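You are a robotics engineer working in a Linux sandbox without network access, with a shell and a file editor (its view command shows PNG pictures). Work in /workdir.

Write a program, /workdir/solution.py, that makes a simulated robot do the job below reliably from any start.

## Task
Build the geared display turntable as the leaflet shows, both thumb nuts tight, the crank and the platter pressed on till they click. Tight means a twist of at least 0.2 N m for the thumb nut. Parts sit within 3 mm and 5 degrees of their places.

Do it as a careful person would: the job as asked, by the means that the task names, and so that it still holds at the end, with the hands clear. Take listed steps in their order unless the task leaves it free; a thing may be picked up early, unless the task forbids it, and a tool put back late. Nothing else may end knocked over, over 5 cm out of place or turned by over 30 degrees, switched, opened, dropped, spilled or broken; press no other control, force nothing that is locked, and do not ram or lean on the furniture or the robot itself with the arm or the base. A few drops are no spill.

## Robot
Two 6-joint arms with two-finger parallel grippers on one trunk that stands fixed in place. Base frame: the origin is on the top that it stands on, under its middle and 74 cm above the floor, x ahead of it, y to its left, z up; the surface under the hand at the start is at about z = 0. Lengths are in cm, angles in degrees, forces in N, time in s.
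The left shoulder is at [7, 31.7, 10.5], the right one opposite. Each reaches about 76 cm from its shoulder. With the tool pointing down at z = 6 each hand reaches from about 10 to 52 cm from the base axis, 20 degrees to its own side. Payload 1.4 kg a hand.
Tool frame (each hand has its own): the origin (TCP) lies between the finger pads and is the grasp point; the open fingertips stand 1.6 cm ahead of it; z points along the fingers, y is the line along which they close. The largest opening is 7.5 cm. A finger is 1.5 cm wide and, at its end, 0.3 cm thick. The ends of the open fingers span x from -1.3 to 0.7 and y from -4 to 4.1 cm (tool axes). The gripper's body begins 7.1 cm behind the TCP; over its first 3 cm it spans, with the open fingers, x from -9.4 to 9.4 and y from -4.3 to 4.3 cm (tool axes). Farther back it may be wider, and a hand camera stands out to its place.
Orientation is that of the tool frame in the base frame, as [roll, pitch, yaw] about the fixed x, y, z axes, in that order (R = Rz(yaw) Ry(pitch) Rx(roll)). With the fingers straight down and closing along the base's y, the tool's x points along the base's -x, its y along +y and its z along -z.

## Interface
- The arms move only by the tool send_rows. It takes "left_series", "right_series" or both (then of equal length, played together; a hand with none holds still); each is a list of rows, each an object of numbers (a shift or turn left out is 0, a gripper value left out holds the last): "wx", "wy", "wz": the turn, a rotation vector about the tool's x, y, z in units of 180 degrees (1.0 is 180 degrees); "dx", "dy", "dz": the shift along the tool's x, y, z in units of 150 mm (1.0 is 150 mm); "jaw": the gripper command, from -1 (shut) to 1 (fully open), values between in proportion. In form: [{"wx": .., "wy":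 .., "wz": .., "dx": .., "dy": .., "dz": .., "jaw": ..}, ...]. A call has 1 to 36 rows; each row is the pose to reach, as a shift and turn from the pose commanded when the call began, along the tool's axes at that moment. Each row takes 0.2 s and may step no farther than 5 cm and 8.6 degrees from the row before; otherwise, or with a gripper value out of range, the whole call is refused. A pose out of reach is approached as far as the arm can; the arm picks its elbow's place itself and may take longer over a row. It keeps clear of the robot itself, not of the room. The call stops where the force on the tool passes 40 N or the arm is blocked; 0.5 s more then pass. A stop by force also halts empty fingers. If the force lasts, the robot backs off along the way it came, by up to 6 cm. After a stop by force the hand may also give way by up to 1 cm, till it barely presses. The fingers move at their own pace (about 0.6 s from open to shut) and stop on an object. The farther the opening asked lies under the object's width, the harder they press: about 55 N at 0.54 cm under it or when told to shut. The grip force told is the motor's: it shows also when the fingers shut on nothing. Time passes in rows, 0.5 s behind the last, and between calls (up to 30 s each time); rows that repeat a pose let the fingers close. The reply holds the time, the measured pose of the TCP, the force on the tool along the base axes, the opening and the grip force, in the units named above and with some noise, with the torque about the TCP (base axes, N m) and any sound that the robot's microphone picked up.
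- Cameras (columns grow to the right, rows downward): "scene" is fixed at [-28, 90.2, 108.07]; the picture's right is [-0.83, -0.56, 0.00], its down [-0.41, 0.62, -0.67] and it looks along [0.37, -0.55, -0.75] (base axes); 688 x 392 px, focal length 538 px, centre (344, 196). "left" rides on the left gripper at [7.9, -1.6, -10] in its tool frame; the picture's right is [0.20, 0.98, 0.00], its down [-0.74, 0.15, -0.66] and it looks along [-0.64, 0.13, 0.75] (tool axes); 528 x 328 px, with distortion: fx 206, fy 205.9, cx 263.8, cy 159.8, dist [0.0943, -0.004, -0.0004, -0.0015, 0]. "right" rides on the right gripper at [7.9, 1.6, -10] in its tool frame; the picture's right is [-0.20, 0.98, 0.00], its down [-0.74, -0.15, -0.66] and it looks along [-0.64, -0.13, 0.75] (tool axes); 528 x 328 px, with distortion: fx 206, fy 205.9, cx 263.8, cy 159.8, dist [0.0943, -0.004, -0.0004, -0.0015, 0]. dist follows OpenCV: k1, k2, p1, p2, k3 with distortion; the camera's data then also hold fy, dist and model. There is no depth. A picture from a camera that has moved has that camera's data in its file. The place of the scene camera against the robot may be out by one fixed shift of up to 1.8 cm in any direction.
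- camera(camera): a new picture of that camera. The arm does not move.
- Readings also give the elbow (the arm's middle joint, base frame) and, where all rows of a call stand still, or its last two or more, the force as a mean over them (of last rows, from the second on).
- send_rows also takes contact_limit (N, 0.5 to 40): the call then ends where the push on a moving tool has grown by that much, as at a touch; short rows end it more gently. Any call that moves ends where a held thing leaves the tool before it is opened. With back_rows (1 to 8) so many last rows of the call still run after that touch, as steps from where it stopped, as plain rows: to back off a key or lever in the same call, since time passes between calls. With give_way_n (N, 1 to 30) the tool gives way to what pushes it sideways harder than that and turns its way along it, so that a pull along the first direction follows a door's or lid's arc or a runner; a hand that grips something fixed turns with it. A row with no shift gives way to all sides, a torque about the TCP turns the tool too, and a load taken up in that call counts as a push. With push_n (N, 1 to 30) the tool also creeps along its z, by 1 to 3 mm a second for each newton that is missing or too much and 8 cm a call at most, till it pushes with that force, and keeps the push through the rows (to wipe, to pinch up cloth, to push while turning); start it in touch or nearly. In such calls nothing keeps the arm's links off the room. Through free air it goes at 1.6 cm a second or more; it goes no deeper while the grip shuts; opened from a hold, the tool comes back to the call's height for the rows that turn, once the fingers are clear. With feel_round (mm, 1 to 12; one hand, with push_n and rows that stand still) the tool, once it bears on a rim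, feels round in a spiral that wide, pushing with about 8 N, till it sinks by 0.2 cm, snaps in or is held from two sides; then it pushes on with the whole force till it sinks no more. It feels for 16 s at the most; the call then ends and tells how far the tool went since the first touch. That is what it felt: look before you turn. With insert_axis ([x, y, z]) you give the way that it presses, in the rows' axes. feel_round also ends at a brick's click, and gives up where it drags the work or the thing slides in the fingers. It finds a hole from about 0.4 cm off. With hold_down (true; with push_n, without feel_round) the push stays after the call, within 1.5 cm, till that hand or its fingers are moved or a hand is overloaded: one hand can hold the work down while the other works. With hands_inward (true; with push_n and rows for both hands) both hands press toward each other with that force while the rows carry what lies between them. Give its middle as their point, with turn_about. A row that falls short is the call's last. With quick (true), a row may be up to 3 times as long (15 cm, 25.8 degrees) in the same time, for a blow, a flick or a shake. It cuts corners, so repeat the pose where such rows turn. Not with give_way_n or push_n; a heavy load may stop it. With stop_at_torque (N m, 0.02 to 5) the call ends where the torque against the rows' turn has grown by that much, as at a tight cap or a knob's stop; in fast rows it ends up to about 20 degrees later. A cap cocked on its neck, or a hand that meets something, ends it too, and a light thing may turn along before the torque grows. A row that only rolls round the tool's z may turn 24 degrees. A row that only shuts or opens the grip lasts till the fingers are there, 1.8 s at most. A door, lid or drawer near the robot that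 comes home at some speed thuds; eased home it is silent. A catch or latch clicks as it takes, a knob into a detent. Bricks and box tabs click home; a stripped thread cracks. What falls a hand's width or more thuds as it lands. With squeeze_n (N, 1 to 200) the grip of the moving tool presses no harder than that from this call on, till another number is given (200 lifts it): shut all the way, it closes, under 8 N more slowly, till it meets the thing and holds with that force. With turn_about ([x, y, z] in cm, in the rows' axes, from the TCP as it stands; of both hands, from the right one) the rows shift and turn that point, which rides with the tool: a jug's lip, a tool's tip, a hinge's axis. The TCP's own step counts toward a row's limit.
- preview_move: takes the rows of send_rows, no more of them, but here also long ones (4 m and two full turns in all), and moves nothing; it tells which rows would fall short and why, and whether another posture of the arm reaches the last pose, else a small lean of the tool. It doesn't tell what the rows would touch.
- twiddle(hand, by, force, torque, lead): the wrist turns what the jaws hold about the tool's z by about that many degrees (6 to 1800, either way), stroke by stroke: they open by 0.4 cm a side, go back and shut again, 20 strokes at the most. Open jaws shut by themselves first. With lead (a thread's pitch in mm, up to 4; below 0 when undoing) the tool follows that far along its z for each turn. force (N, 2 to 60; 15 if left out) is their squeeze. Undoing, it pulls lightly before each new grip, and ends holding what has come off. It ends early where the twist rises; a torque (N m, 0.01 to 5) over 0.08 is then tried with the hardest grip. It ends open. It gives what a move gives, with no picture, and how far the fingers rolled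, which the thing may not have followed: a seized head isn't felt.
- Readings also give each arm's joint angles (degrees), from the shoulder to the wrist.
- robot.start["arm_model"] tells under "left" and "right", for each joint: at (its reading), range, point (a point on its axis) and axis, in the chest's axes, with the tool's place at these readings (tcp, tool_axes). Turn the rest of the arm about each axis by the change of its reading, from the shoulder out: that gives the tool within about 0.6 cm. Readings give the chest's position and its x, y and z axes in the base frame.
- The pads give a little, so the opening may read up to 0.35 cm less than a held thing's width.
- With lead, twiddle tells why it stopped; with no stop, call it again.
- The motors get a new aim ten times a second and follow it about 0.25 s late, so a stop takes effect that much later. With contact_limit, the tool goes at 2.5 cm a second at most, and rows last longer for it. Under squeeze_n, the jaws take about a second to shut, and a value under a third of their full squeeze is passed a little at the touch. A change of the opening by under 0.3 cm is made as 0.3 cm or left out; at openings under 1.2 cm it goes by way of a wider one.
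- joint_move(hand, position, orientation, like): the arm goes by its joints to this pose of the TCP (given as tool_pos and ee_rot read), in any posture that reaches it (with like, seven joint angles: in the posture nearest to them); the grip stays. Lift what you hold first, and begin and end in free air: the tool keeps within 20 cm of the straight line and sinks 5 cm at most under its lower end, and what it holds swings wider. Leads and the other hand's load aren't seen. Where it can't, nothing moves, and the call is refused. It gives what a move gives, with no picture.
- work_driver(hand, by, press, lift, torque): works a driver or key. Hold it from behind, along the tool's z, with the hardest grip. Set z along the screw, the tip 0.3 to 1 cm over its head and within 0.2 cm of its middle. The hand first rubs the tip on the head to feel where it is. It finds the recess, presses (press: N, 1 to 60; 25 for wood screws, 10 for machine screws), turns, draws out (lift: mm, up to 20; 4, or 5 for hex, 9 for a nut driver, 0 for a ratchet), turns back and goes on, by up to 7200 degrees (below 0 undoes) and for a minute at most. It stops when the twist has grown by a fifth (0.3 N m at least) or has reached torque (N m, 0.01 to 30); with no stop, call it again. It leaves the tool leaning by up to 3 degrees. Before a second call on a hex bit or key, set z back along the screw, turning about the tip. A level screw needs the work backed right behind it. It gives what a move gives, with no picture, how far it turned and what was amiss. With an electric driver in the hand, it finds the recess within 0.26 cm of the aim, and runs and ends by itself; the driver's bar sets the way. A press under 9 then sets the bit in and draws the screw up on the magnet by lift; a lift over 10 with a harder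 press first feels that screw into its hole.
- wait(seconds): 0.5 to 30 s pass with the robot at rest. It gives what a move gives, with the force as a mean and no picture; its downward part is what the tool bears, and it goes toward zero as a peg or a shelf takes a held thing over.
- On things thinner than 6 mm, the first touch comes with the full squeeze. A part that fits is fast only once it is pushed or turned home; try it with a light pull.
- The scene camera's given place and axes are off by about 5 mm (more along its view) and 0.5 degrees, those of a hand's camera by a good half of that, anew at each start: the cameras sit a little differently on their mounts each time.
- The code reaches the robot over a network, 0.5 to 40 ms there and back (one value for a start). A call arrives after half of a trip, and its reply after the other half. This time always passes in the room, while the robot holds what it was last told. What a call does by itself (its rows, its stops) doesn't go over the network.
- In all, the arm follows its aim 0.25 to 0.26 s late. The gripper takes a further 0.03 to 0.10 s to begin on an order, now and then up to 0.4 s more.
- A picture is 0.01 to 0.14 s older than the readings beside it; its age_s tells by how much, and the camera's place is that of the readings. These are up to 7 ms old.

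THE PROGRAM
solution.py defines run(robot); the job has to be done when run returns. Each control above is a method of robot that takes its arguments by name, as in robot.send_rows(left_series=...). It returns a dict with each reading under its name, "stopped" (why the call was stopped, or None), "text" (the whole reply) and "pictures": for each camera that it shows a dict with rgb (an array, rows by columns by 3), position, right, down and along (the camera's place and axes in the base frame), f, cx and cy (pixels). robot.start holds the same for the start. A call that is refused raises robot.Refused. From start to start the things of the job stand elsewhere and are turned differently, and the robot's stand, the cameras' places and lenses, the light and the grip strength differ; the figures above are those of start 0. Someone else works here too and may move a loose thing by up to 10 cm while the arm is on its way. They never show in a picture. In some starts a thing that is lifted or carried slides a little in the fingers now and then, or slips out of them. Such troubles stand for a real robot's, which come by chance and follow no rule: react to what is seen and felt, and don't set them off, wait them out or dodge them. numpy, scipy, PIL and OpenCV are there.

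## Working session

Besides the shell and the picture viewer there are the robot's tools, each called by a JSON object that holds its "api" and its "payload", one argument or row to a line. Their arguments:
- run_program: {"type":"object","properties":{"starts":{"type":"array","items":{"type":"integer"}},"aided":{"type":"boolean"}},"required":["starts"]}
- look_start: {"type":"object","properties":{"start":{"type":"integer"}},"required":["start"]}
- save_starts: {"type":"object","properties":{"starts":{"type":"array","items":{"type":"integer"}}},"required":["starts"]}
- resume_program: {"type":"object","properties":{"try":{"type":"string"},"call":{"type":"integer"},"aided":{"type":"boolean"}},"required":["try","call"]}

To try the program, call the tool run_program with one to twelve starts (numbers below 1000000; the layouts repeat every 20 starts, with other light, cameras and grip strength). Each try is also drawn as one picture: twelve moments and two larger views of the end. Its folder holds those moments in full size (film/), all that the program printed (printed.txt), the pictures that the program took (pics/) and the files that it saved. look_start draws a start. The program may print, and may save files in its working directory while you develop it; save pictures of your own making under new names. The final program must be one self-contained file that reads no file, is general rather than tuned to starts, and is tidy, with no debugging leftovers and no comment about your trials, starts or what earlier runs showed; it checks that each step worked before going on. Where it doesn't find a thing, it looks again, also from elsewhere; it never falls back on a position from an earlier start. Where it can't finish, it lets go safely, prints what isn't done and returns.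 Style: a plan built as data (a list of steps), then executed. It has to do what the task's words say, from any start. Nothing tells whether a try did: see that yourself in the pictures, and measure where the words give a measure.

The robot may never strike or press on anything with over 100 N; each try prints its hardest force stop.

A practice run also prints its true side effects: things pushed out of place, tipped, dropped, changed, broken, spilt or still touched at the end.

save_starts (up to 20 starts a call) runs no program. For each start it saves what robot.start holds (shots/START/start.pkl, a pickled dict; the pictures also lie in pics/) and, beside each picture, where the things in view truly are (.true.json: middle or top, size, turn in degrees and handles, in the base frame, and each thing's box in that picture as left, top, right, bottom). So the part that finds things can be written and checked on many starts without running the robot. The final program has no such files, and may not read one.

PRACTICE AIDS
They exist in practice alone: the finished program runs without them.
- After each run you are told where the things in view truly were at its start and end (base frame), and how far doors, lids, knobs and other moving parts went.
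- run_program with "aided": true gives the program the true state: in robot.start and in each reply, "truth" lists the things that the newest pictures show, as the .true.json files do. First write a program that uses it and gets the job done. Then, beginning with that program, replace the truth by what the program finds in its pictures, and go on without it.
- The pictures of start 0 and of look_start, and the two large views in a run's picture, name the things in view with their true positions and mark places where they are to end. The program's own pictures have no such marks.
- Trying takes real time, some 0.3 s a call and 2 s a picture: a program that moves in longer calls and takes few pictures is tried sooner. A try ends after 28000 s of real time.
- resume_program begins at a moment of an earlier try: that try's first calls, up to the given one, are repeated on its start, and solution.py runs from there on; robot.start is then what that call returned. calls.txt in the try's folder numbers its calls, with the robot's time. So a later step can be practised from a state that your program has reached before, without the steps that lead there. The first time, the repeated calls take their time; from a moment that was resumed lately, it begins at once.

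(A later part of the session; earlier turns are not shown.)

View /workdir/v/s0.png

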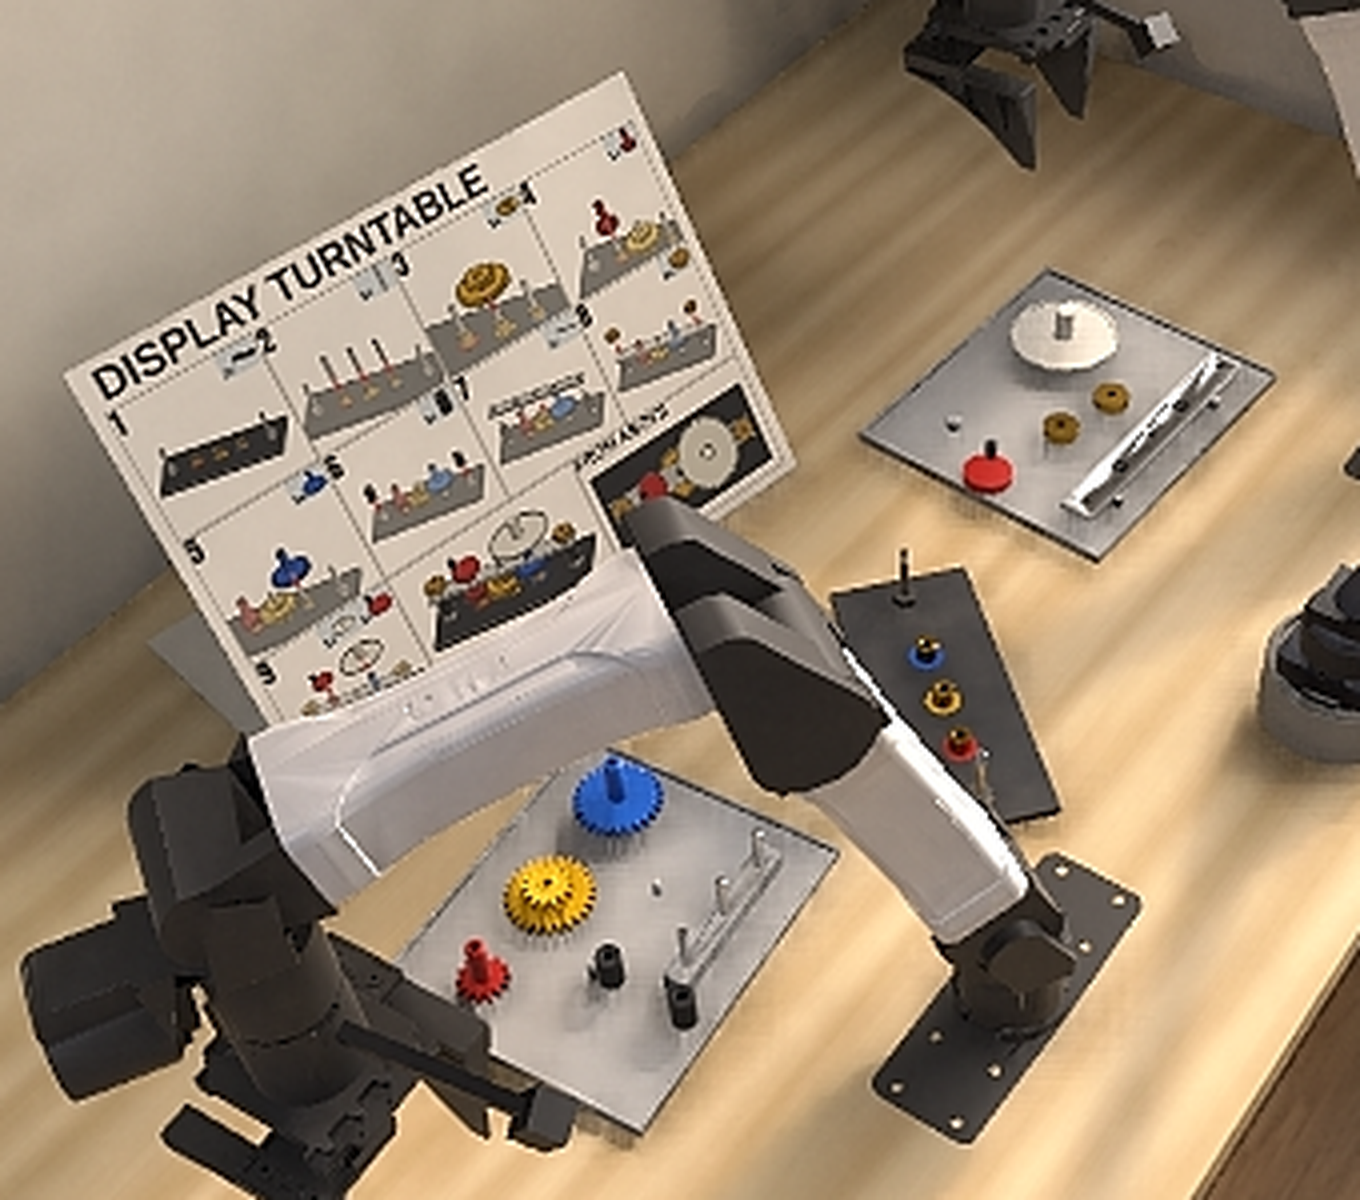

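View /workdir/v/scenes0.png

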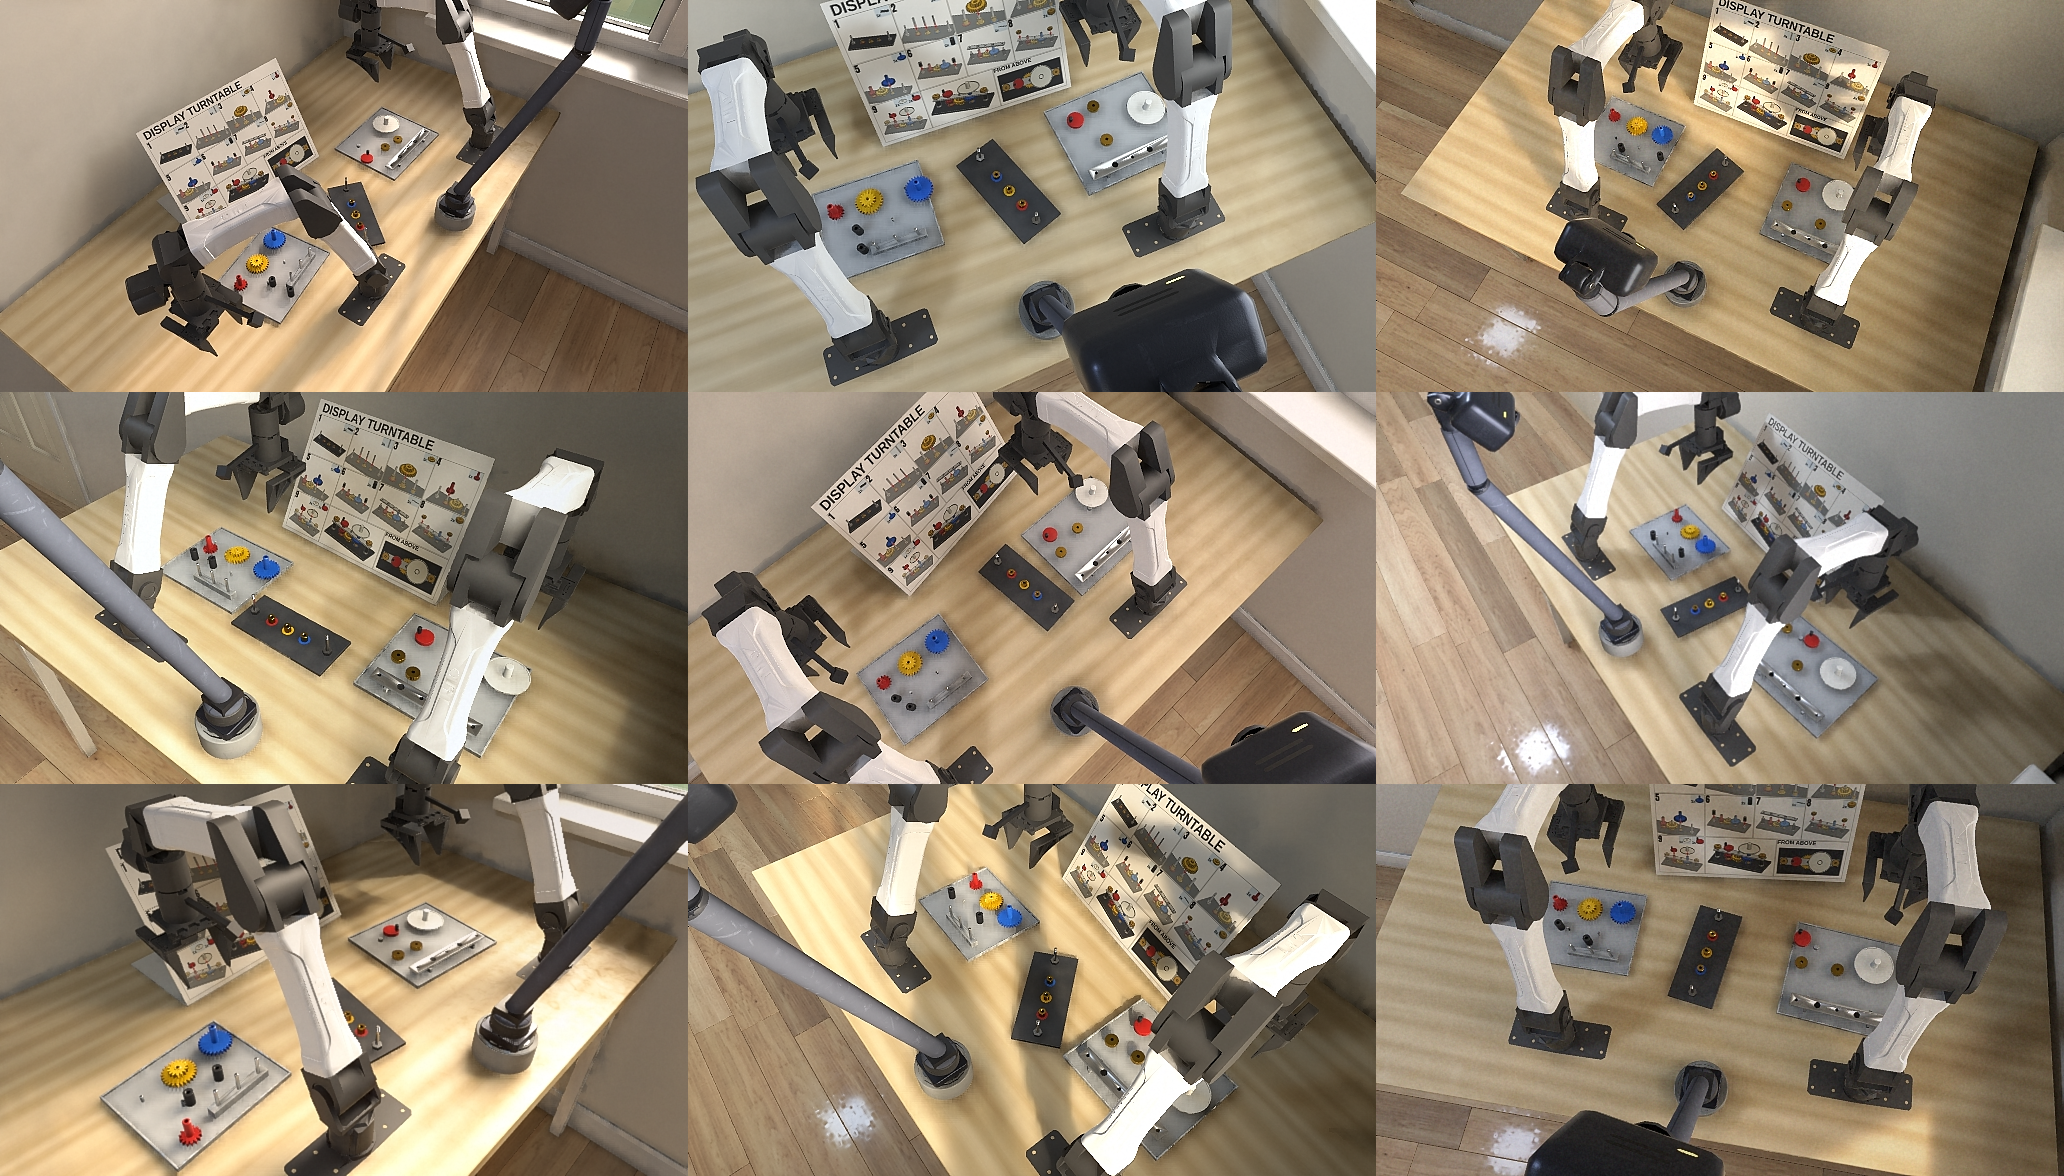

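```bash
cd /workdir; python3 -c "
import json,pickle,numpy as np
for s in range(20):
    t=json.load(open(f'shots/{s}/pics/000_scene.true.json'))['things']
    st=pickle.load(open(f'shots/{s}/start.pkl','rb'))
    d={x['name']:x for x in t}
    f=lambda n:(d[n]['centre'][:2],d[n]['yaw']) if n in d else None
    print(s,'base',f('turntable base'),'gt',f('gear tray'),'pt',f('platter tray'),'leaf',f('turntable leaflet'))
    print('     L',st['left_tool_pos'],'R',st['right_tool_pos'],'sh',st['arm_model']['left']['point'][0],st['chest position'],'cam',st['pictures']['scene']['position'],st['pictures']['scene']['f'], st['pictures']['left']['f'],st['pictures']['left']['rgb'].shape)
    print('     tilts',[(x['name'],x['tilt']) for x in t if x['tilt']], set(x['name'] for x in t)-{'turntable base','axle','small gear','double gear','tall gear','spacer','bridge','thumb nut','hand crank','platter','platter tray','gear tray','turntable leaflet'})
"
```

```text
0 base ([21.4, 14.0], -41.0) gt ([28.4, 39.3], -85.0) pt ([29.0, -15.1], -94.0) leaf None
     L [20.34, 62.33, 11.49] R [39.8, -29.46, 12.56] sh [6.0, 30.0, -4.09] [0.0, 0.02, 10.5] cam [-28.    90.2  108.07] 538.5 206.0 (328, 528, 3)
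     tilts [('hand crank', 2)] set()
1 base ([25.2, -2.4], 18.0) gt ([29.4, 23.5], -93.0) pt ([28.7, -28.5], -88.0) leaf ([52.8, -3.6], -93.0)
     L [39.73, 29.38, 11.67] R [39.83, -29.34, 12.45] sh [6.0, 30.0, -4.09] [0.0, -0.02, 10.51] cam [-11.12   7.7   97.43] 515.0 206.0 (328, 528, 3)
     tilts [('tall gear', 1)] set()
2 base ([23.9, 7.4], 161.0) gt ([28.5, 29.5], -90.0) pt ([29.5, -22.5], -90.0) leaf ([55.3, -1.1], -88.0)
     L [39.77, 29.45, 11.73] R [39.79, -29.36, 12.49] sh [6.0, 30.0, -4.09] [0.01, -0.01, 10.48] cam [-21.47 -18.69 126.8 ] 538.5 206.0 (328, 528, 3)
     tilts [] set()
3 base ([21.7, 5.9], -90.0) gt ([28.5, 29.5], -90.0) pt ([29.5, -22.5], -90.0) leaf None
     L [39.73, 29.36, 11.71] R [39.78, -29.38, 12.5] sh [6.0, 30.0, -4.09] [-0.0, 0.01, 10.51] cam [-28.36 -42.67  76.42] 538.5 206.0 (328, 528, 3)
     tilts [('tall gear', 6)] set()
4 base ([27.7, -11.4], -174.0) gt ([27.6, 19.2], -94.0) pt ([27.8, -31.3], -89.0) leaf ([57.4, -8.8], -79.0)
     L [39.77, 29.46, 11.69] R [39.77, -29.42, 12.44] sh [6.0, 30.0, -4.09] [-0.0, 0.01, 10.49] cam [  1.66   9.26 100.04] 447.4 206.0 (328, 528, 3)
     tilts [] set()
5 base ([22.0, -3.7], 175.0) gt ([28.5, 19.5], -90.0) pt ([29.8, -32.2], -83.0) leaf ([54.8, 2.2], -91.0)
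     L [39.75, 29.37, 12.25] R [39.79, -29.47, 12.5] sh [6.0, 30.0, -4.09] [0.01, 0.0, 10.51] cam [-23.73 -71.66 108.03] 538.5 206.0 (328, 528, 3)
     tilts [] set()
6 base ([23.7, 13.2], -9.0) gt ([29.2, 40.1], -85.0) pt ([29.3, -15.8], -96.0) leaf None
     L [39.82, 29.41, 11.7] R [39.74, -29.46, 12.47] sh [6.0, 30.0, -4.09] [0.0, 0.01, 10.51] cam [-24.08  63.07  66.04] 528.0 206.0 (328, 528, 3)
     tilts [] set()
7 base ([25.0, 1.6], 40.0) gt ([27.4, 29.6], -92.0) pt ([29.5, -22.5], -90.0) leaf None
     L [39.78, 29.39, 11.24] R [39.78, -29.4, 12.45] sh [6.0, 30.0, -4.09] [0.0, 0.0, 10.51] cam [-11.11 -38.87  85.12] 494.3 206.0 (328, 528, 3)
     tilts [] set()
8 base ([27.5, 4.0], 172.0) gt ([29.9, 30.2], -90.0) pt ([26.7, -25.1], -95.0) leaf ([56.8, -1.4], -83.0)
     L [39.79, 29.47, 11.9] R [39.72, -29.38, 12.57] sh [6.0, 30.0, -4.09] [-0.01, 0.01, 10.5] cam [-9.71 -5.08 96.88] 481.7 206.0 (328, 528, 3)
     tilts [('hand crank', 2)] set()
9 base ([15.5, 4.4], 74.0) gt ([23.5, 29.5], -90.0) pt ([24.5, -22.5], -90.0) leaf None
     L [39.74, 29.39, 11.72] R [39.9, -29.43, 12.47] sh [6.0, 30.0, -4.09] [-0.0, 0.01, 10.5] cam [-26.73 -41.15  77.48] 538.5 206.0 (328, 528, 3)
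     tilts [] set()
10 base ([20.9, 12.9], 2.0) gt ([28.6, 39.7], -92.0) pt ([28.9, -12.3], -99.0) leaf None
     L [17.22, 53.34, 11.98] R [39.65, -29.44, 12.64] sh [6.0, 30.0, -4.09] [-0.0, -0.0, 10.49] cam [ -4.58 -40.    83.88] 526.5 206.0 (328, 528, 3)
     tilts [('tall gear', 7)] set()
11 base ([28.7, 0.3], 175.0) gt ([28.2, 29.1], -84.0) pt ([29.5, -22.5], -90.0) leaf None
     L [39.78, 29.42, 12.16] R [39.63, -29.43, 12.63] sh [6.0, 30.0, -4.09] [0.0, -0.01, 10.49] cam [-17.38 -39.56  80.81] 529.4 206.0 (328, 528, 3)
     tilts [] set()
12 base ([22.9, -2.1], 0.0) gt ([28.8, 28.3], -91.0) pt ([29.2, -22.5], -95.0) leaf ([56.6, 12.2], -90.0)
     L [39.77, 29.47, 12.27] R [39.77, -29.48, 12.58] sh [6.0, 30.0, -4.09] [-0.0, -0.01, 10.52] cam [-14.99 -40.1   82.35] 495.0 206.0 (328, 528, 3)
     tilts [('tall gear', 6)] set()
13 base ([28.2, 1.7], 160.0) gt ([28.5, 30.6], -84.0) pt ([29.2, -21.6], -99.0) leaf ([53.5, 17.1], -85.0)
     L [39.79, 29.4, 11.74] R [39.77, -29.44, 12.44] sh [6.0, 30.0, -4.09] [0.01, -0.0, 10.5] cam [ -5.6  -11.32  97.98] 419.3 206.0 (328, 528, 3)
     tilts [] set()
14 base ([27.6, 5.1], 170.0) gt ([28.5, 29.5], -90.0) pt ([29.5, -22.5], -90.0) leaf ([53.6, -3.0], -89.0)
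     L [39.79, 29.37, 11.74] R [39.76, -29.41, 12.5] sh [6.0, 30.0, -4.09] [-0.02, 0.01, 10.5] cam [-11.57 -34.62  85.23] 458.0 206.0 (328, 528, 3)
     tilts [] set()
15 base ([22.1, 5.6], 21.0) gt ([23.8, 29.5], -85.0) pt ([24.6, -22.1], -97.0) leaf ([51.1, 4.1], -92.0)
     L [39.44, 29.4, 11.9] R [39.76, -29.5, 12.49] sh [6.0, 30.0, -4.09] [0.0, 0.0, 10.5] cam [-80.82 121.55  60.19] 538.5 206.0 (328, 528, 3)
     tilts [] set()
16 base ([24.6, 1.5], 177.0) gt ([28.5, 29.5], -90.0) pt ([29.5, -22.5], -90.0) leaf ([55.2, 9.0], -79.0)
     L [39.75, 29.34, 11.77] R [39.77, -29.45, 12.52] sh [6.0, 30.0, -4.09] [-0.0, -0.0, 10.5] cam [ 16.05 -51.23  82.44] 423.7 206.0 (328, 528, 3)
     tilts [] set()
17 base ([29.3, 3.7], -106.0) gt ([28.5, 29.5], -90.0) pt ([28.8, -23.8], -100.0) leaf ([57.1, 10.9], -100.0)
     L [39.83, 29.45, 11.47] R [39.88, -29.46, 12.48] sh [6.0, 30.0, -4.09] [-0.0, 0.01, 10.49] cam [-10.93 -43.32  82.43] 483.2 206.0 (328, 528, 3)
     tilts [('hand crank', 3)] set()
18 base ([24.0, -1.1], 10.0) gt ([28.8, 23.0], -95.0) pt ([29.8, -28.9], -84.0) leaf ([55.3, -8.4], -92.0)
     L [39.78, 29.39, 11.72] R [39.72, -29.46, 12.46] sh [6.0, 30.0, -4.09] [0.01, 0.01, 10.51] cam [  1.27   9.78 101.91] 438.1 206.0 (328, 528, 3)
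     tilts [] set()
19 base ([26.1, 3.2], -28.0) gt ([29.2, 28.5], -92.0) pt ([28.4, -21.8], -104.0) leaf None
     L [39.75, 29.44, 12.18] R [39.84, -29.4, 12.56] sh [6.0, 30.0, -4.09] [-0.01, 0.0, 10.5] cam [-23.24 -35.2   76.03] 538.5 206.0 (328, 528, 3)
     tilts [] set()
```

{"api": "look_start", "payload": {
  "start": 1
}}

```text
clock: 0.0
left_tool_pos: [39.73, 29.38, 11.67]
left_ee_rot: [-179.5, -0.3, -180.0]
left_force: [-0.7, -0.6, -0.6]
left_ft_torque: [-0.01, -0.01, 0.01]
left_grip_width: 7.49
left_grasp_force: 0.0
left_joint angles: [0.7, 24.8, 0.0, 76.2, 79.3, 89.4, 0.7]
left_elbow: [19.09, 29.8, 34.51]
right_tool_pos: [39.83, -29.34, 12.45]
right_ee_rot: [179.3, -0.6, 179.7]
right_force: [0.1, 0.3, -0.1]
right_ft_torque: [0.01, -0.01, -0.05]
right_grip_width: 7.49
right_grasp_force: 0.0
right_joint angles: [0.6, 25.4, 0.0, 73.7, 81.5, 89.3, 0.9]
right_elbow: [19.31, -29.78, 34.39]
chest position: [0.0, -0.02, 10.51]
chest axes: [[1.0, 0.0, 0.0], [0.0, 1.0, 0.0], [0.0, 0.0, 1.0]]
pictures: runs/002_start1/pics/000_scene.png, runs/002_start1/pics/000_right.png, runs/002_start1/pics/000_left.png
```

View /workdir/runs/002_start1/pics/000_scene.png

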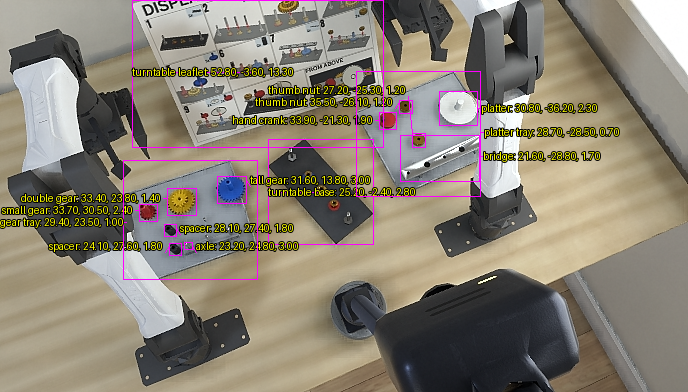

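```bash
cd /workdir; python3 -c "
from PIL import Image
ims=[Image.open(f'shots/{s}/pics/000_scene.png') for s in range(20)]
W=Image.new('RGB',(688*3,392*4))
for i in range(11):
    W.paste(ims[9+i],(688*(i%3),392*(i//3)))
W.save(f'v/scenes1.png')
"
```

```text
(no output)
```

View /workdir/v/scenes1.png

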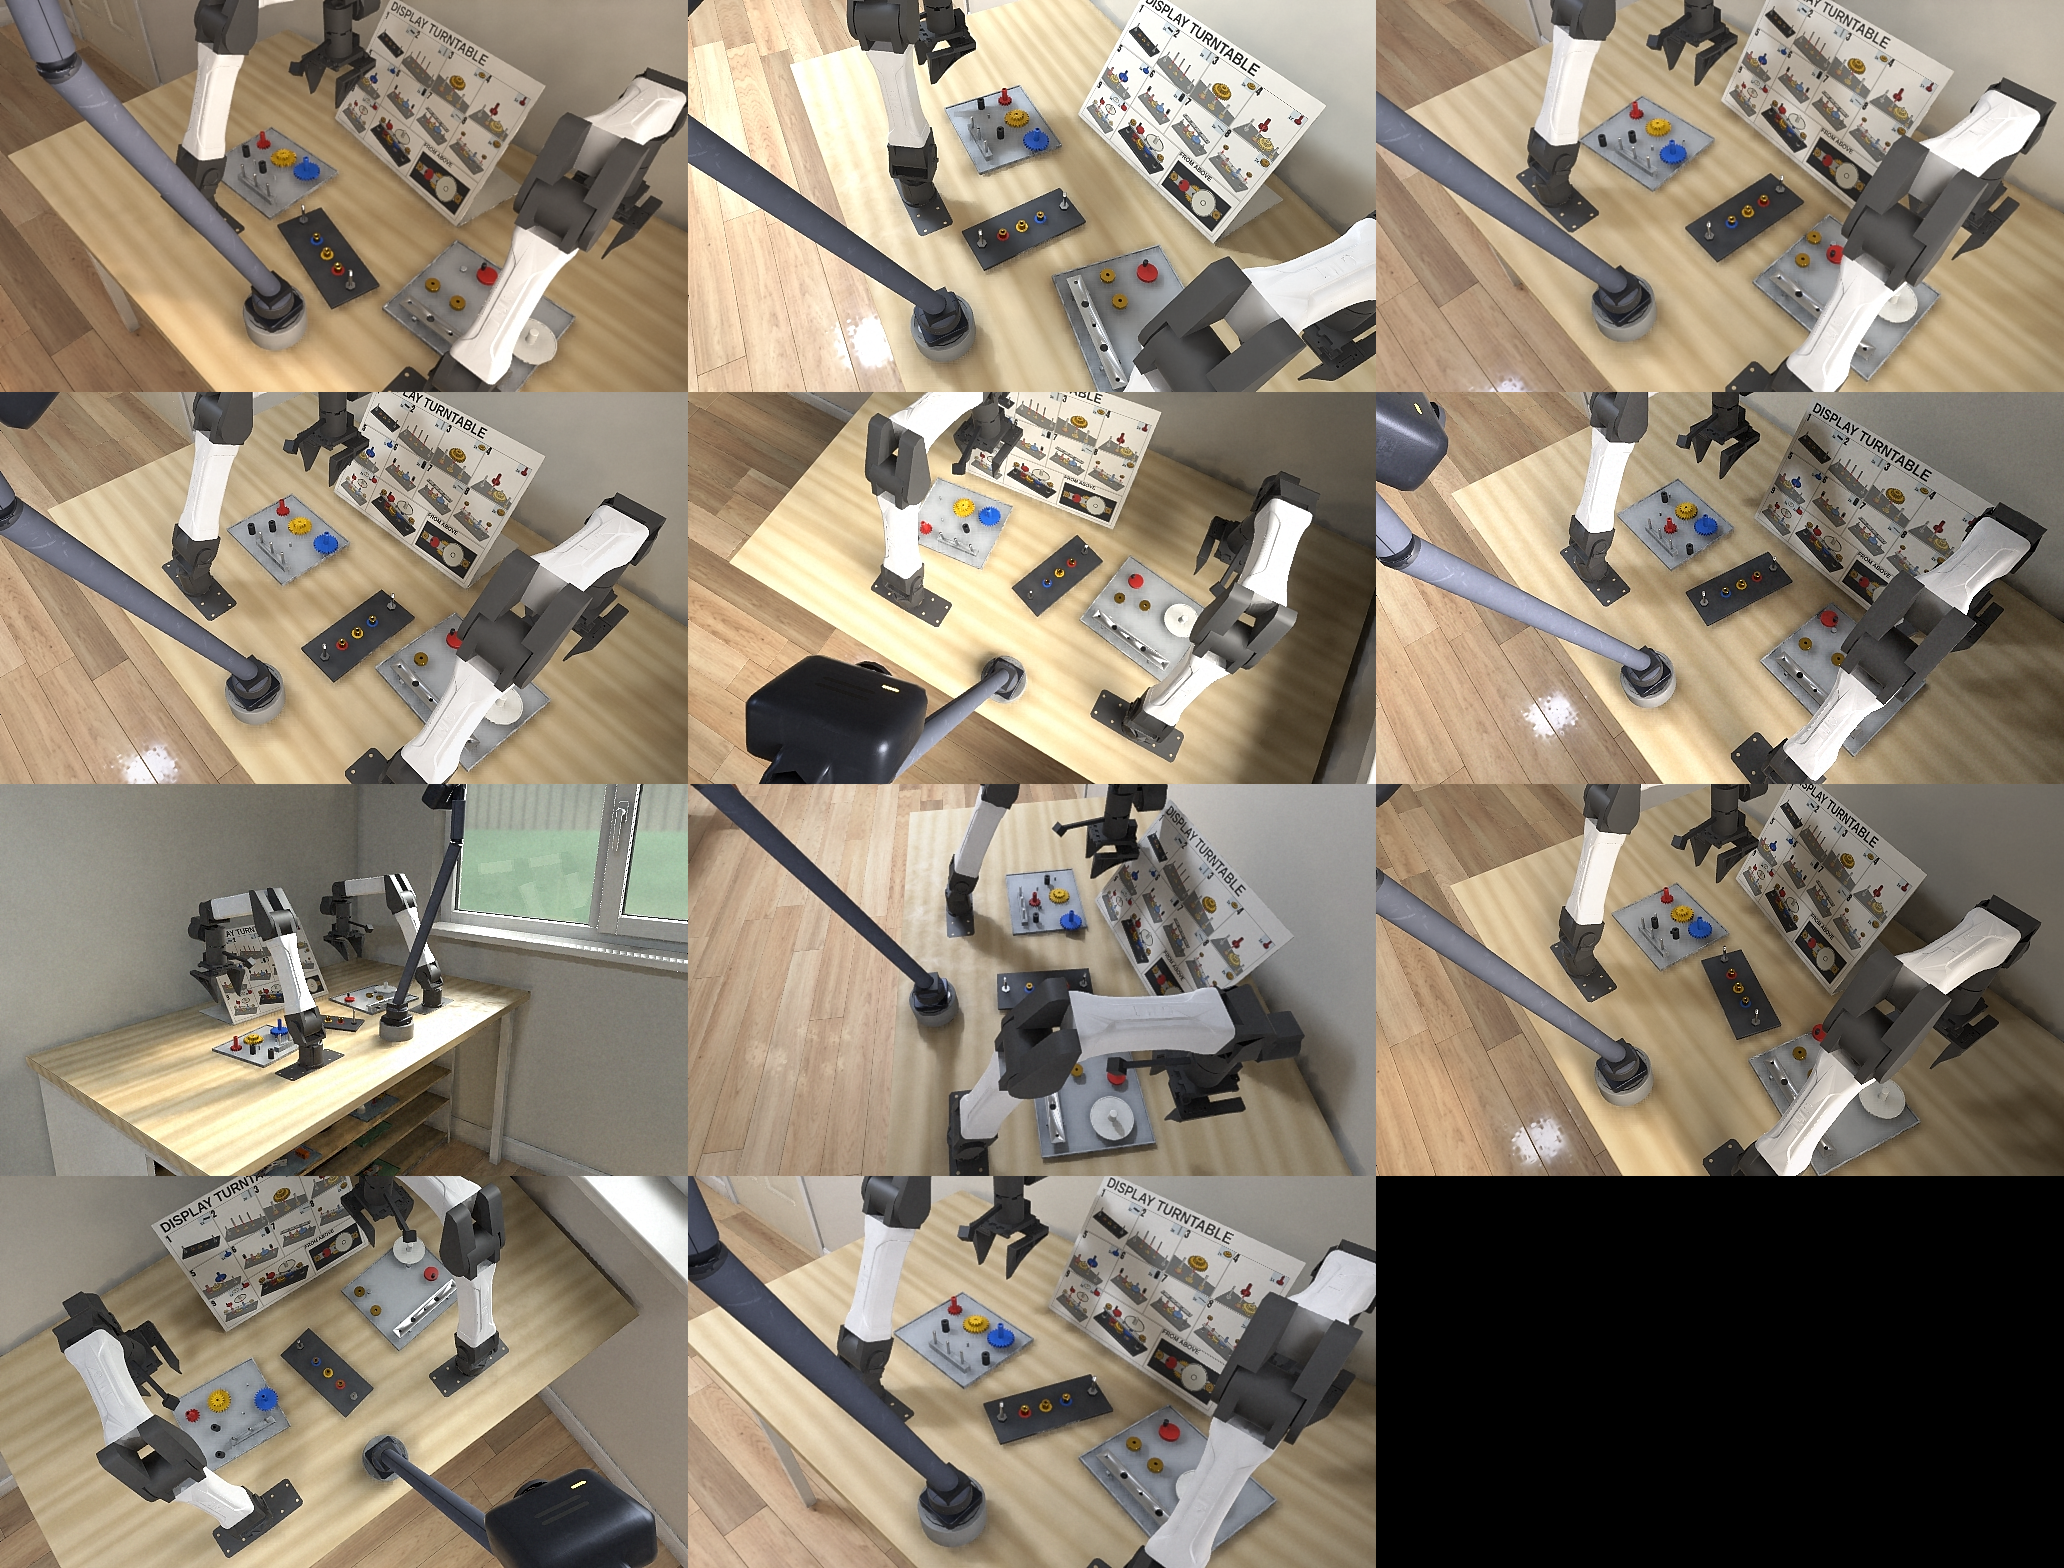

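```bash
cd /workdir; cat > solution.py <<'EOF'
import numpy as np, pickle, os, sys, time
from scipy.spatial.transform import Rotation as Rot

def rpy(R): return Rot.from_matrix(R).as_euler('xyz', degrees=True)
def mat(e): return Rot.from_euler('xyz', e, degrees=True).as_matrix()
DOWN = np.diag([-1., 1., -1.])
def Rz(a): return Rot.from_euler('z', a, degrees=True).as_matrix()
def Ry(a): return Rot.from_euler('y', a, degrees=True).as_matrix()
CAM = {'left': np.array([7.9, -1.6, -10]), 'right': np.array([7.9, 1.6, -10])}
ALONG = {'left': np.array([-.64, .13, .75]), 'right': np.array([-.64, -.13, .75])}

def run(robot):
    print(os.getcwd(), sys.version, os.cpu_count(), [a for a in dir(robot) if not a.startswith('_')])
    log = []
    def go(h, p, R):
        t = time.time()
        try:
            r = robot.joint_move(hand=h, position=[float(x) for x in p], orientation=[float(x) for x in rpy(R)])
        except robot.Refused as e:
            print('refused', h, p, e); return False
        print(h, np.round(p, 2), np.round(rpy(R), 1), '->', r[h + '_tool_pos'], r[h + '_ee_rot'], r[h + '_joint angles'], r['stopped'], r['clock'], round(time.time() - t, 2))
        return r
    def snap(h, tag):
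        t = time.time()
        r = robot.camera(camera=h)
        log.append((tag, h, r))
        print('snap', tag, round(time.time() - t, 2))
        return r
    def view(h, target, dist, yaw, tilt, tag):
        R = Rz(yaw) @ Ry(-tilt) @ DOWN
        cam = np.array(target) - dist * (R @ ALONG[h])
        if go(h, cam - R @ CAM[h], R):
            return snap(h, tag)
    r = go('right', [28, -30, 16], DOWN)
    print(r['text'])
    r = snap('right', 'first'); print(r['text']); print(r.keys())
    view('right', [50, -12, 16], 22, 12, 28, 'leaf')
    view('right', [50, -3, 16], 22, 12, 28, 'leaf')
    view('right', [48, -12, 9], 21, 12, 22, 'leaf')
    view('right', [48, -3, 9], 21, 12, 22, 'leaf')
    view('right', [25.2, -2.4, 2], 24, 40, -15, 'base')
    view('right', [25.2, -2.4, 2], 20, 108, 0, 'base')
    go('right', [28, -28, 16], DOWN)
    view('right', [28.7, -28.5, 1], 26, 0, -15, 'ptray')
    view('right', [33.9, -21.3, 2], 17, 0, 0, 'crank')
    view('right', [31, -36, 2], 18, 0, 0, 'platter')
    view('right', [21.6, -28.8, 2], 19, 0, -15, 'bridge')
    go('right', [28, -30, 16], DOWN)
    go('left', [28, 28, 16], DOWN)
    view('left', [50, 8, 16], 22, -12, 28, 'leaf')
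    view('left', [48, 8, 9], 21, -12, 22, 'leaf')
    view('left', [25.2, -2.4, 2], 20, -72, 0, 'base')
    view('left', [29.4, 23.5, 1], 26, 0, -15, 'gtray')
    view('left', [33.4, 24, 2], 19, 0, 0, 'gears')
    view('left', [31.6, 13.8, 3], 18, 0, 0, 'gears')
    view('left', [23.2, 21, 3], 18, 0, -10, 'axles')
    pickle.dump(log, open('log.pkl', 'wb'))
EOF
```

```text
(no output)
```

{"api": "run_program", "payload": {
  "starts": [1],
  "aided": true
}}

```text
start 1: the program ran to its end; ended at 20 s after 38 calls; force stops 0; side effects: none; picture: runs/003_start1/film.png
truly, at the start (base frame, cm): turntable base middle [25.2, -2.4, 2.8], turned 18.0 degrees; axle middle [23.2, 24.8, 3.0], turned -93.0 degrees; small gear middle [33.7, 30.5, 2.4], turned -93.0 degrees; double gear middle [33.4, 23.8, 1.4], turned -93.0 degrees; tall gear middle [31.6, 13.8, 3.0], turned -34.0 degrees; spacer middle [28.1, 27.4, 1.8], turned -93.0 degrees; spacer middle [24.1, 27.6, 1.8], turned -56.0 degrees; bridge middle [21.6, -28.8, 1.7], turned -88.0 degrees; thumb nut middle [35.5, -26.1, 1.2], turned 97.0 degrees; thumb nut middle [27.2, -25.3, 1.2], turned -88.0 degrees; hand crank middle [33.9, -21.3, 1.9], turned -88.0 degrees; platter middle [30.8, -36.2, 2.3], turned -33.0 degrees; platter tray middle [28.7, -28.5, 0.7], turned -88.0 degrees; gear tray middle [29.4, 23.5, 1.0], turned -93.0 degrees; turntable leaflet middle [52.8, -3.6, 13.3], turned -93.0 degrees
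truly, at the end (base frame, cm): turntable base middle [25.2, -2.4, 2.8], turned 18.0 degrees; axle middle [23.2, 24.8, 3.0], turned -93.0 degrees; axle middle [23.0, 20.8, 3.0], turned -93.0 degrees; axle middle [22.9, 16.8, 3.0], turned -93.0 degrees; small gear middle [33.7, 30.5, 2.4], turned -93.0 degrees; double gear middle [33.4, 23.8, 1.4], turned -93.0 degrees; tall gear middle [31.6, 13.8, 3.0], turned -34.0 degrees; spacer middle [28.1, 27.4, 1.8], turned -93.0 degrees; spacer middle [24.1, 27.6, 1.8], turned -56.0 degrees; bridge middle [21.6, -28.8, 1.7], turned -88.0 degrees; thumb nut middle [35.5, -26.1, 1.2], turned 97.0 degrees; thumb nut middle [27.2, -25.3, 1.2], turned -88.0 degrees; hand crank middle [33.9, -21.3, 1.9], turned -88.0 degrees; platter middle [30.8, -36.2, 2.3], turned -33.0 degrees; gear tray middle [29.4, 23.5, 1.0], turned -93.0 degrees; platter tray middle [28.7, -28.5, 0.7], turned -88.0 degrees
 59.8, 98.1, 23.1] None 5.0 0.51
snap leaf 0.57
refused right [20.28912981 -4.53649029 11.65819669] it found no way there; nothing moved
right [25.76 -7.37  7.  ] [180.   0. -72.] -> [25.87, -7.35, 6.79] [-179.4, -0.7, -78.3] [55.3, 13.9, 0.0, 102.1, 64.1, 90.9, -46.4] None 6.2 0.71
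snap base 0.54
right [ 28 -28  16] [180.   0. 180.] -> [28.38, -28.17, 15.33] [-179.8, 0.0, -175.8] [4.7, -0.5, 0.0, 98.7, 81.9, 90.2, 0.5] None 7.5 0.84
right [ 22.72 -26.72  12.44] [180. -15. 180.] -> [23.46, -27.12, 12.6] [-179.7, -12.7, -179.2] [6.9, 0.1, 0.0, 107.7, 84.8, 89.0, 6.0] None 8.3 0.49
snap ptray 0.52
right [ 30.92 -20.69   4.75] [180.   0. 180.] -> [29.78, -21.22, 5.57] [179.8, -2.9, -178.4] [17.0, 9.8, 0.0, 110.4, 62.4, 89.1, 15.4] None 9.2 0.51
snap crank 0.47
right [ 27.38 -35.26   5.5 ] [180.   0. 180.] -> [28.03, -34.94, 5.53] [-179.9, 0.4, 177.3] [-11.0, 1.3, 0.0, 119.3, 59.0, 90.0, -8.3] None 10.3 0.63
snap platter 0.58
right [ 18.59 -27.93   7.21] [180. -15. 180.] -> [19.81, -28.28, 6.87] [179.5, -12.6, -177.5] [5.1, -5.8, 0.0, 126.6, 71.8, 88.9, 2.5] None 11.2 0.63
snap bridge 0.44
right [ 28 -30  16] [180.   0. 180.] -> [28.52, -29.5, 15.85] [179.4, 2.1, 179.5] [0.6, -2.1, 0.0, 98.8, 81.3, 89.4, 1.1] None 12.3 0.82
left [28 28 16] [180.   0. 180.] -> [28.49, 28.12, 16.47] [-179.4, 1.2, 179.6] [3.7, -1.1, 0.0, 96.4, 83.4, 89.5, 3.3] None 13.3 0.54
left [41.42  8.54 18.84] [-180.   28.  168.] -> [40.28, 8.78, 18.52] [-179.6, 25.8, 165.7] [33.1, 16.8, 0.0, 72.4, 66.1, 97.8, 17.1] None 14.3 0.78
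snap leaf 0.52
left [40.63  8.41 12.26] [-180.   22.  168.] -> [40.23, 8.79, 12.75] [178.6, 21.4, 167.0] [33.3, 19.6, 0.0, 80.8, 59.8, 98.6, 19.1] None 15.1 0.5
snap leaf 0.48
left [22.73  1.95  7.  ] [180.   0. 108.] -> [22.99, 1.17, 7.51] [179.1, 2.5, 111.4] [60.8, 21.6, 0.0, 89.8, 66.0, 90.6, -7.8] None 16.2 0.64
snap base 0.67
left [23.42 21.72 12.44] [180. -15. 180.] -> [24.27, 21.82, 12.25] [179.8, -13.2, 176.9] [18.2, 4.9, 0.0, 103.8, 84.2, 86.8, 14.7] None 17.4 1.33
snap gtray 0.54
left [29.14 23.13  6.25] [180.   0. 180.] -> [27.92, 22.89, 6.82] [180.0, -3.5, -179.6] [14.5, 4.8, 0.0, 113.3, 65.3, 89.1, 14.9] None 18.3 0.53
snap gears 0.62
left [27.98 13.06  6.5 ] [180.   0. 180.] -> [27.86, 13.54, 6.44] [-179.6, 0.3, 177.6] [32.3, 9.6, 0.0, 108.0, 61.9, 89.8, 29.8] None 19.2 0.51
snap gears 0.53
left [20.24 20.26  7.08] [180. -10. 180.] -> [20.94, 20.02, 7.07] [179.1, -8.5, -178.8] [24.9, -2.8, 0.0, 121.9, 68.9, 87.1, 25.8] None 20.1 0.68
snap axles 0.46
```

```bash
cd /workdir; ls -la runs/003_start1 runs/003_start1/pics | head -90; head -c 3500 runs/003_start1/printed.txt; head -5 runs/003_start1/calls.txt
```

```text
runs/003_start1:
total 9924
drwxr-xr-x 4 agent agent    4096 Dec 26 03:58 .
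drwxr-xr-x 4 agent agent    4096 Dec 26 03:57 ..
-rw-r--r-- 1 agent agent     683 Jan  1  1970 calls.txt
drwxr-xr-x 2 agent agent    4096 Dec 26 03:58 film
-rw-r--r-- 1 agent agent 1249041 Jan  1  1970 film.png
-rw-r--r-- 1 agent agent 8878411 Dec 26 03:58 log.pkl
drwxr-xr-x 2 agent agent    4096 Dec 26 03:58 pics
-rw-r--r-- 1 agent agent    4105 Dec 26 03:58 printed.txt
-rw-r--r-- 1 agent agent    2728 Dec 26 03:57 solution.py

runs/003_start1/pics:
total 4464
drwxr-xr-x 2 agent agent   4096 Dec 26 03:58 .
drwxr-xr-x 4 agent agent   4096 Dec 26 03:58 ..
-rw-r--r-- 1 agent agent    274 Jan  1  1970 000_left.json
-rw-r--r-- 1 agent agent 219420 Jan  1  1970 000_left.png
-rw-r--r-- 1 agent agent    275 Jan  1  1970 000_right.json
-rw-r--r-- 1 agent agent 205034 Jan  1  1970 000_right.png
-rw-r--r-- 1 agent agent    195 Jan  1  1970 000_scene.json
-rw-r--r-- 1 agent agent 403480 Jan  1  1970 000_scene.png
-rw-r--r-- 1 agent agent    274 Jan  1  1970 002_right.json
-rw-r--r-- 1 agent agent 207425 Jan  1  1970 002_right.png
-rw-r--r-- 1 agent agent    274 Jan  1  1970 004_right.json
-rw-r--r-- 1 agent agent 211408 Jan  1  1970 004_right.png
-rw-r--r-- 1 agent agent    273 Jan  1  1970 006_right.json
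-rw-r--r-- 1 agent agent 218553 Jan  1  1970 006_right.png
-rw-r--r-- 1 agent agent    275 Jan  1  1970 008_right.json
-rw-r--r-- 1 agent agent 204660 Jan  1  1970 008_right.png
-rw-r--r-- 1 agent agent    274 Jan  1  1970 011_right.json
-rw-r--r-- 1 agent agent 211799 Jan  1  1970 011_right.png
-rw-r--r-- 1 agent agent    278 Jan  1  1970 014_right.json
-rw-r--r-- 1 agent agent 208851 Jan  1  1970 014_right.png
-rw-r--r-- 1 agent agent    276 Jan  1  1970 017_right.json
-rw-r--r-- 1 agent agent 202105 Jan  1  1970 017_right.png
-rw-r--r-- 1 agent agent    275 Jan  1  1970 019_right.json
-rw-r--r-- 1 agent agent 201014 Jan  1  1970 019_right.png
-rw-r--r-- 1 agent agent    277 Jan  1  1970 022_right.json
-rw-r--r-- 1 agent agent 203906 Jan  1  1970 022_right.png
-rw-r--r-- 1 agent agent    277 Jan  1  1970 024_right.json
-rw-r--r-- 1 agent agent 194668 Jan  1  1970 024_right.png
-rw-r--r-- 1 agent agent    273 Jan  1  1970 028_left.json
-rw-r--r-- 1 agent agent 226884 Jan  1  1970 028_left.png
-rw-r--r-- 1 agent agent    273 Jan  1  1970 030_left.json
-rw-r--r-- 1 agent agent 222314 Jan  1  1970 030_left.png
-rw-r--r-- 1 agent agent    273 Jan  1  1970 033_left.json
-rw-r--r-- 1 agent agent 222927 Jan  1  1970 033_left.png
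-rw-r--r-- 1 agent agent    274 Jan  1  1970 035_left.json
-rw-r--r-- 1 agent agent 217435 Jan  1  1970 035_left.png
-rw-r--r-- 1 agent agent    273 Jan  1  1970 037_left.json
-rw-r--r-- 1 agent agent 220494 Jan  1  1970 037_left.png
-rw-r--r-- 1 agent agent    271 Jan  1  1970 039_left.json
-rw-r--r-- 1 agent agent 226485 Jan  1  1970 039_left.png
-rw-r--r-- 1 agent agent    272 Jan  1  1970 041_left.json
-rw-r--r-- 1 agent agent 210258 Jan  1  1970 041_left.png
/workdir/runs/003_start1 3.13.15 (main, Aug  5 2026, 12:25:43) [GCC 15.3.0] 2 ['Refused', 'start']
right [ 28 -30  16] [180.   0. 180.] -> [28.48, -29.59, 16.49] [179.4, 1.1, 179.9] [0.5, -1.2, 0.0, 96.5, 83.6, 89.4, 0.7] None 1.1 0.82
clock: 1.1
left_tool_pos: [39.74, 29.35, 11.67]
left_ee_rot: [-179.4, -0.3, -180.0]
left_force: [0.3, -0.3, -0.3]
left_ft_torque: [-0.04, -0.02, -0.01]
left_grip_width: 7.49
left_grasp_force: 0.0
left_joint angles: [0.7, 24.8, 0.0, 76.2, 79.3, 89.4, 0.7]
left_elbow: [19.09, 29.8, 34.51]
right_tool_pos: [28.48, -29.59, 16.49]
right_ee_rot: [179.4, 1.1, 179.9]
right_force: [0.2, 0.5, 1.0]
right_ft_torque: [0.02, -0.05, -0.08]
right_grip_width: 7.49
right_grasp_force: 0.0
right_joint angles: [0.5, -1.2, 0.0, 96.5, 83.6, 89.4, 0.7]
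right_elbow: [7.51, -30.01, 36.88]
chest position: [0.0, -0.02, 10.51]
chest axes: [[1.0, 0.0, 0.0], [0.0, 1.0, 0.0], [0.0, 0.0, 1.0]]
snap first 0.57
taken
dict_keys(['stopped', 'text', 'taken', 'truth', 'pictures'])
right [ 41.42 -12.54  18.84] [ 180.   28. -168.] -> [40.17, -12.82, 18.51] [180.0, 25.4, -165.7] [27.7, 12.0, 0.0, 78.4, 64.7, 95.7, 12.2] None 2.1 0.67
snap leaf 0.54
right [41.42 -3.54 18.84] [ 180.   28. -168.] -> [41.44, -3.18, 18.98] [178.8, 28.8, -166.1] [39.0, 25.1, 0.0, 60.5, 67.5, 100.7, 22.3] None 3.0 0.74
snap leaf 0.47
right [ 40.63 -12.41  12.26] [ 180.   22. -168.] -> [40.15, -12.87, 11.61] [-178.2, 19.3, -169.2] [28.0, 16.6, 0.0, 87.1, 58.2, 97.4, 16.3] None 4.1 0.79
snap leaf 0.5
right [40.63 -3.41 12.26] [ 180.   22. -168.] -> [40.66, -3.05, 12.49] [178.5, 22.9, -166.3] [38.7, 26.3, 0.0, 72.4, 59.8, 98.1, 23.1] None 5.0 0.51
snap leaf 0.57
refused right [20.28912981 -4.53649029 11.65819669] it found no way there; nothing moved
right [25.76 -7.37  7.  ] [180.   0. -72.] -> [25.87, -7.35, 6.79] [-179.4, -0.7, -78.3] [55.3, 13.9, 0.0, 102.1, 64.1, 90.9, -46.4] None 6.2 0.71
snap base 0.54
right [ 28 -28  16] [180.   0. 180.] -> [28.38, -28.17, 15.33] [-179.8, 0.0, -175.8] [4.7, -0.5, 0.0, 98.7, 81.9, 90.2, 0.5] None 7.5 0.84
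right [ 22.72 -26.72  12.44] [180. -15. 180.] -> [23.46, -27.12, 12.6] [-179.7, -12.7, -179.2] [6.9, 0.1, 0.0, 107.7, 84.8, 89.0, 6.0] None 8.3 0.49
snap ptray 0.52
right [ 30.92 -20.69   4.75] [180.   0. 180.] -> [29.78, -21.22, 5.57] [179.8, -2.9, -178.4] [17.0, 9.8, 0.0, 110.4, 62.4, 89.1, 15.4] None 9.2 0.51
snap crank 0.47
right [ 27.38 -35.26   5.5 ] [180.   0. 180.] -> [28.03, -34.94, 5.53] [-179.9, 0.4, 177.3] [-11.0, 1.3, 0.0, 119.3, 59.0, 90.0, -8.3] None 10.3 0.63
snap platter 0.58
right [ 18.59 -27.93   7.21] [180. -15. 180.] -> [19.81, -28.28, 6.87] [179.5, -12.6, -177.5] [5.1, -5.8, 0.0, 126.6, 71.8, 88.9, 2.5] None 11.2 0.63
snap bridge 0.44
right [ 28 -30  16] [180.   0. 180.] -> [28.52, -29.5, 15.85] [179.4, 2.1, 179.5] [0.6, -2.1, 0.0, 98.8, 81.3, 89.4, 1.1] None 12.3 0.82
left [28 28 16] [180.   0. 180.] -> [28.49, 28.12, 16.47] [-179.4, 1.2, 179.6] [3.7, -1.1, 0.0, 96.4, 83.4, 89.5, 3.3] None 13.3 0.54
left [41.42  8.54 18.84] [-180.   28.  168.] -> [40.28, 8.78, 18.52] [-179.6, 25.8, 165.7] [33.1, 16.8, 0.0, 72.4, 66.1, 97.8, 17.1] None 14.3 0.78
snap leaf 0.52
left [40.63  8.41 12.26] [-180.   22.  168.] -> [40.23, 8.79, 12.75] [178.6, 21.4, 167.0] [33.3, 19.6, 0.0, 80.8, 59.8, 98.6, 19.1] None 15.1 0.5
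snap leaf 0.48
left [22.73  1.95  7.  ] [180.   0. 108.] -> [22.99, 1.17, 7.51] [179.1, 2.5, 111.4] [60.8, 21.6, 0.0, 89.8, 66.0, 90.6, -7.8] None 16.2 0.64
snap base 0.67
left [23.42 21.72 12.44] [180. -15. 180.1 1.1 s joint_move
2 1.1 s camera
3 2.1 s joint_move
4 2.1 s camera
5 3.0 s joint_move
```

```bash
cd /workdir; cat > mont.py <<'EOF'
import sys
from PIL import Image, ImageDraw
def mont(files, out, cols=2, scale=2, crop=None):
    ims=[]
    for f in files:
        im=Image.open(f).convert('RGB')
        if crop: im=im.crop(crop)
        im=im.resize((int(im.width*scale),int(im.height*scale)),Image.BICUBIC)
        ImageDraw.Draw(im).text((3,3),f.split('/')[-1],fill=(0,255,0))
        ims.append(im)
    w=max(i.width for i in ims);h=max(i.height for i in ims)
    W=Image.new('RGB',(w*cols,h*((len(ims)+cols-1)//cols)))
    for i,im in enumerate(ims): W.paste(im,(w*(i%cols),h*(i//cols)))
    W.save(out)
if __name__=='__main__':
    out,cols,scale,crop=sys.argv[1:5]
    mont(sys.argv[5:],out,int(cols),float(scale),None if crop=='-' else tuple(map(int,crop.split(','))))
EOF
P=runs/003_start1/pics; python3 mont.py v/a.png 2 1.9 0,0,528,260 $P/004_right.png $P/006_right.png $P/008_right.png $P/011_right.png $P/028_left.png $P/030_left.png
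```

```text
(no output)
```

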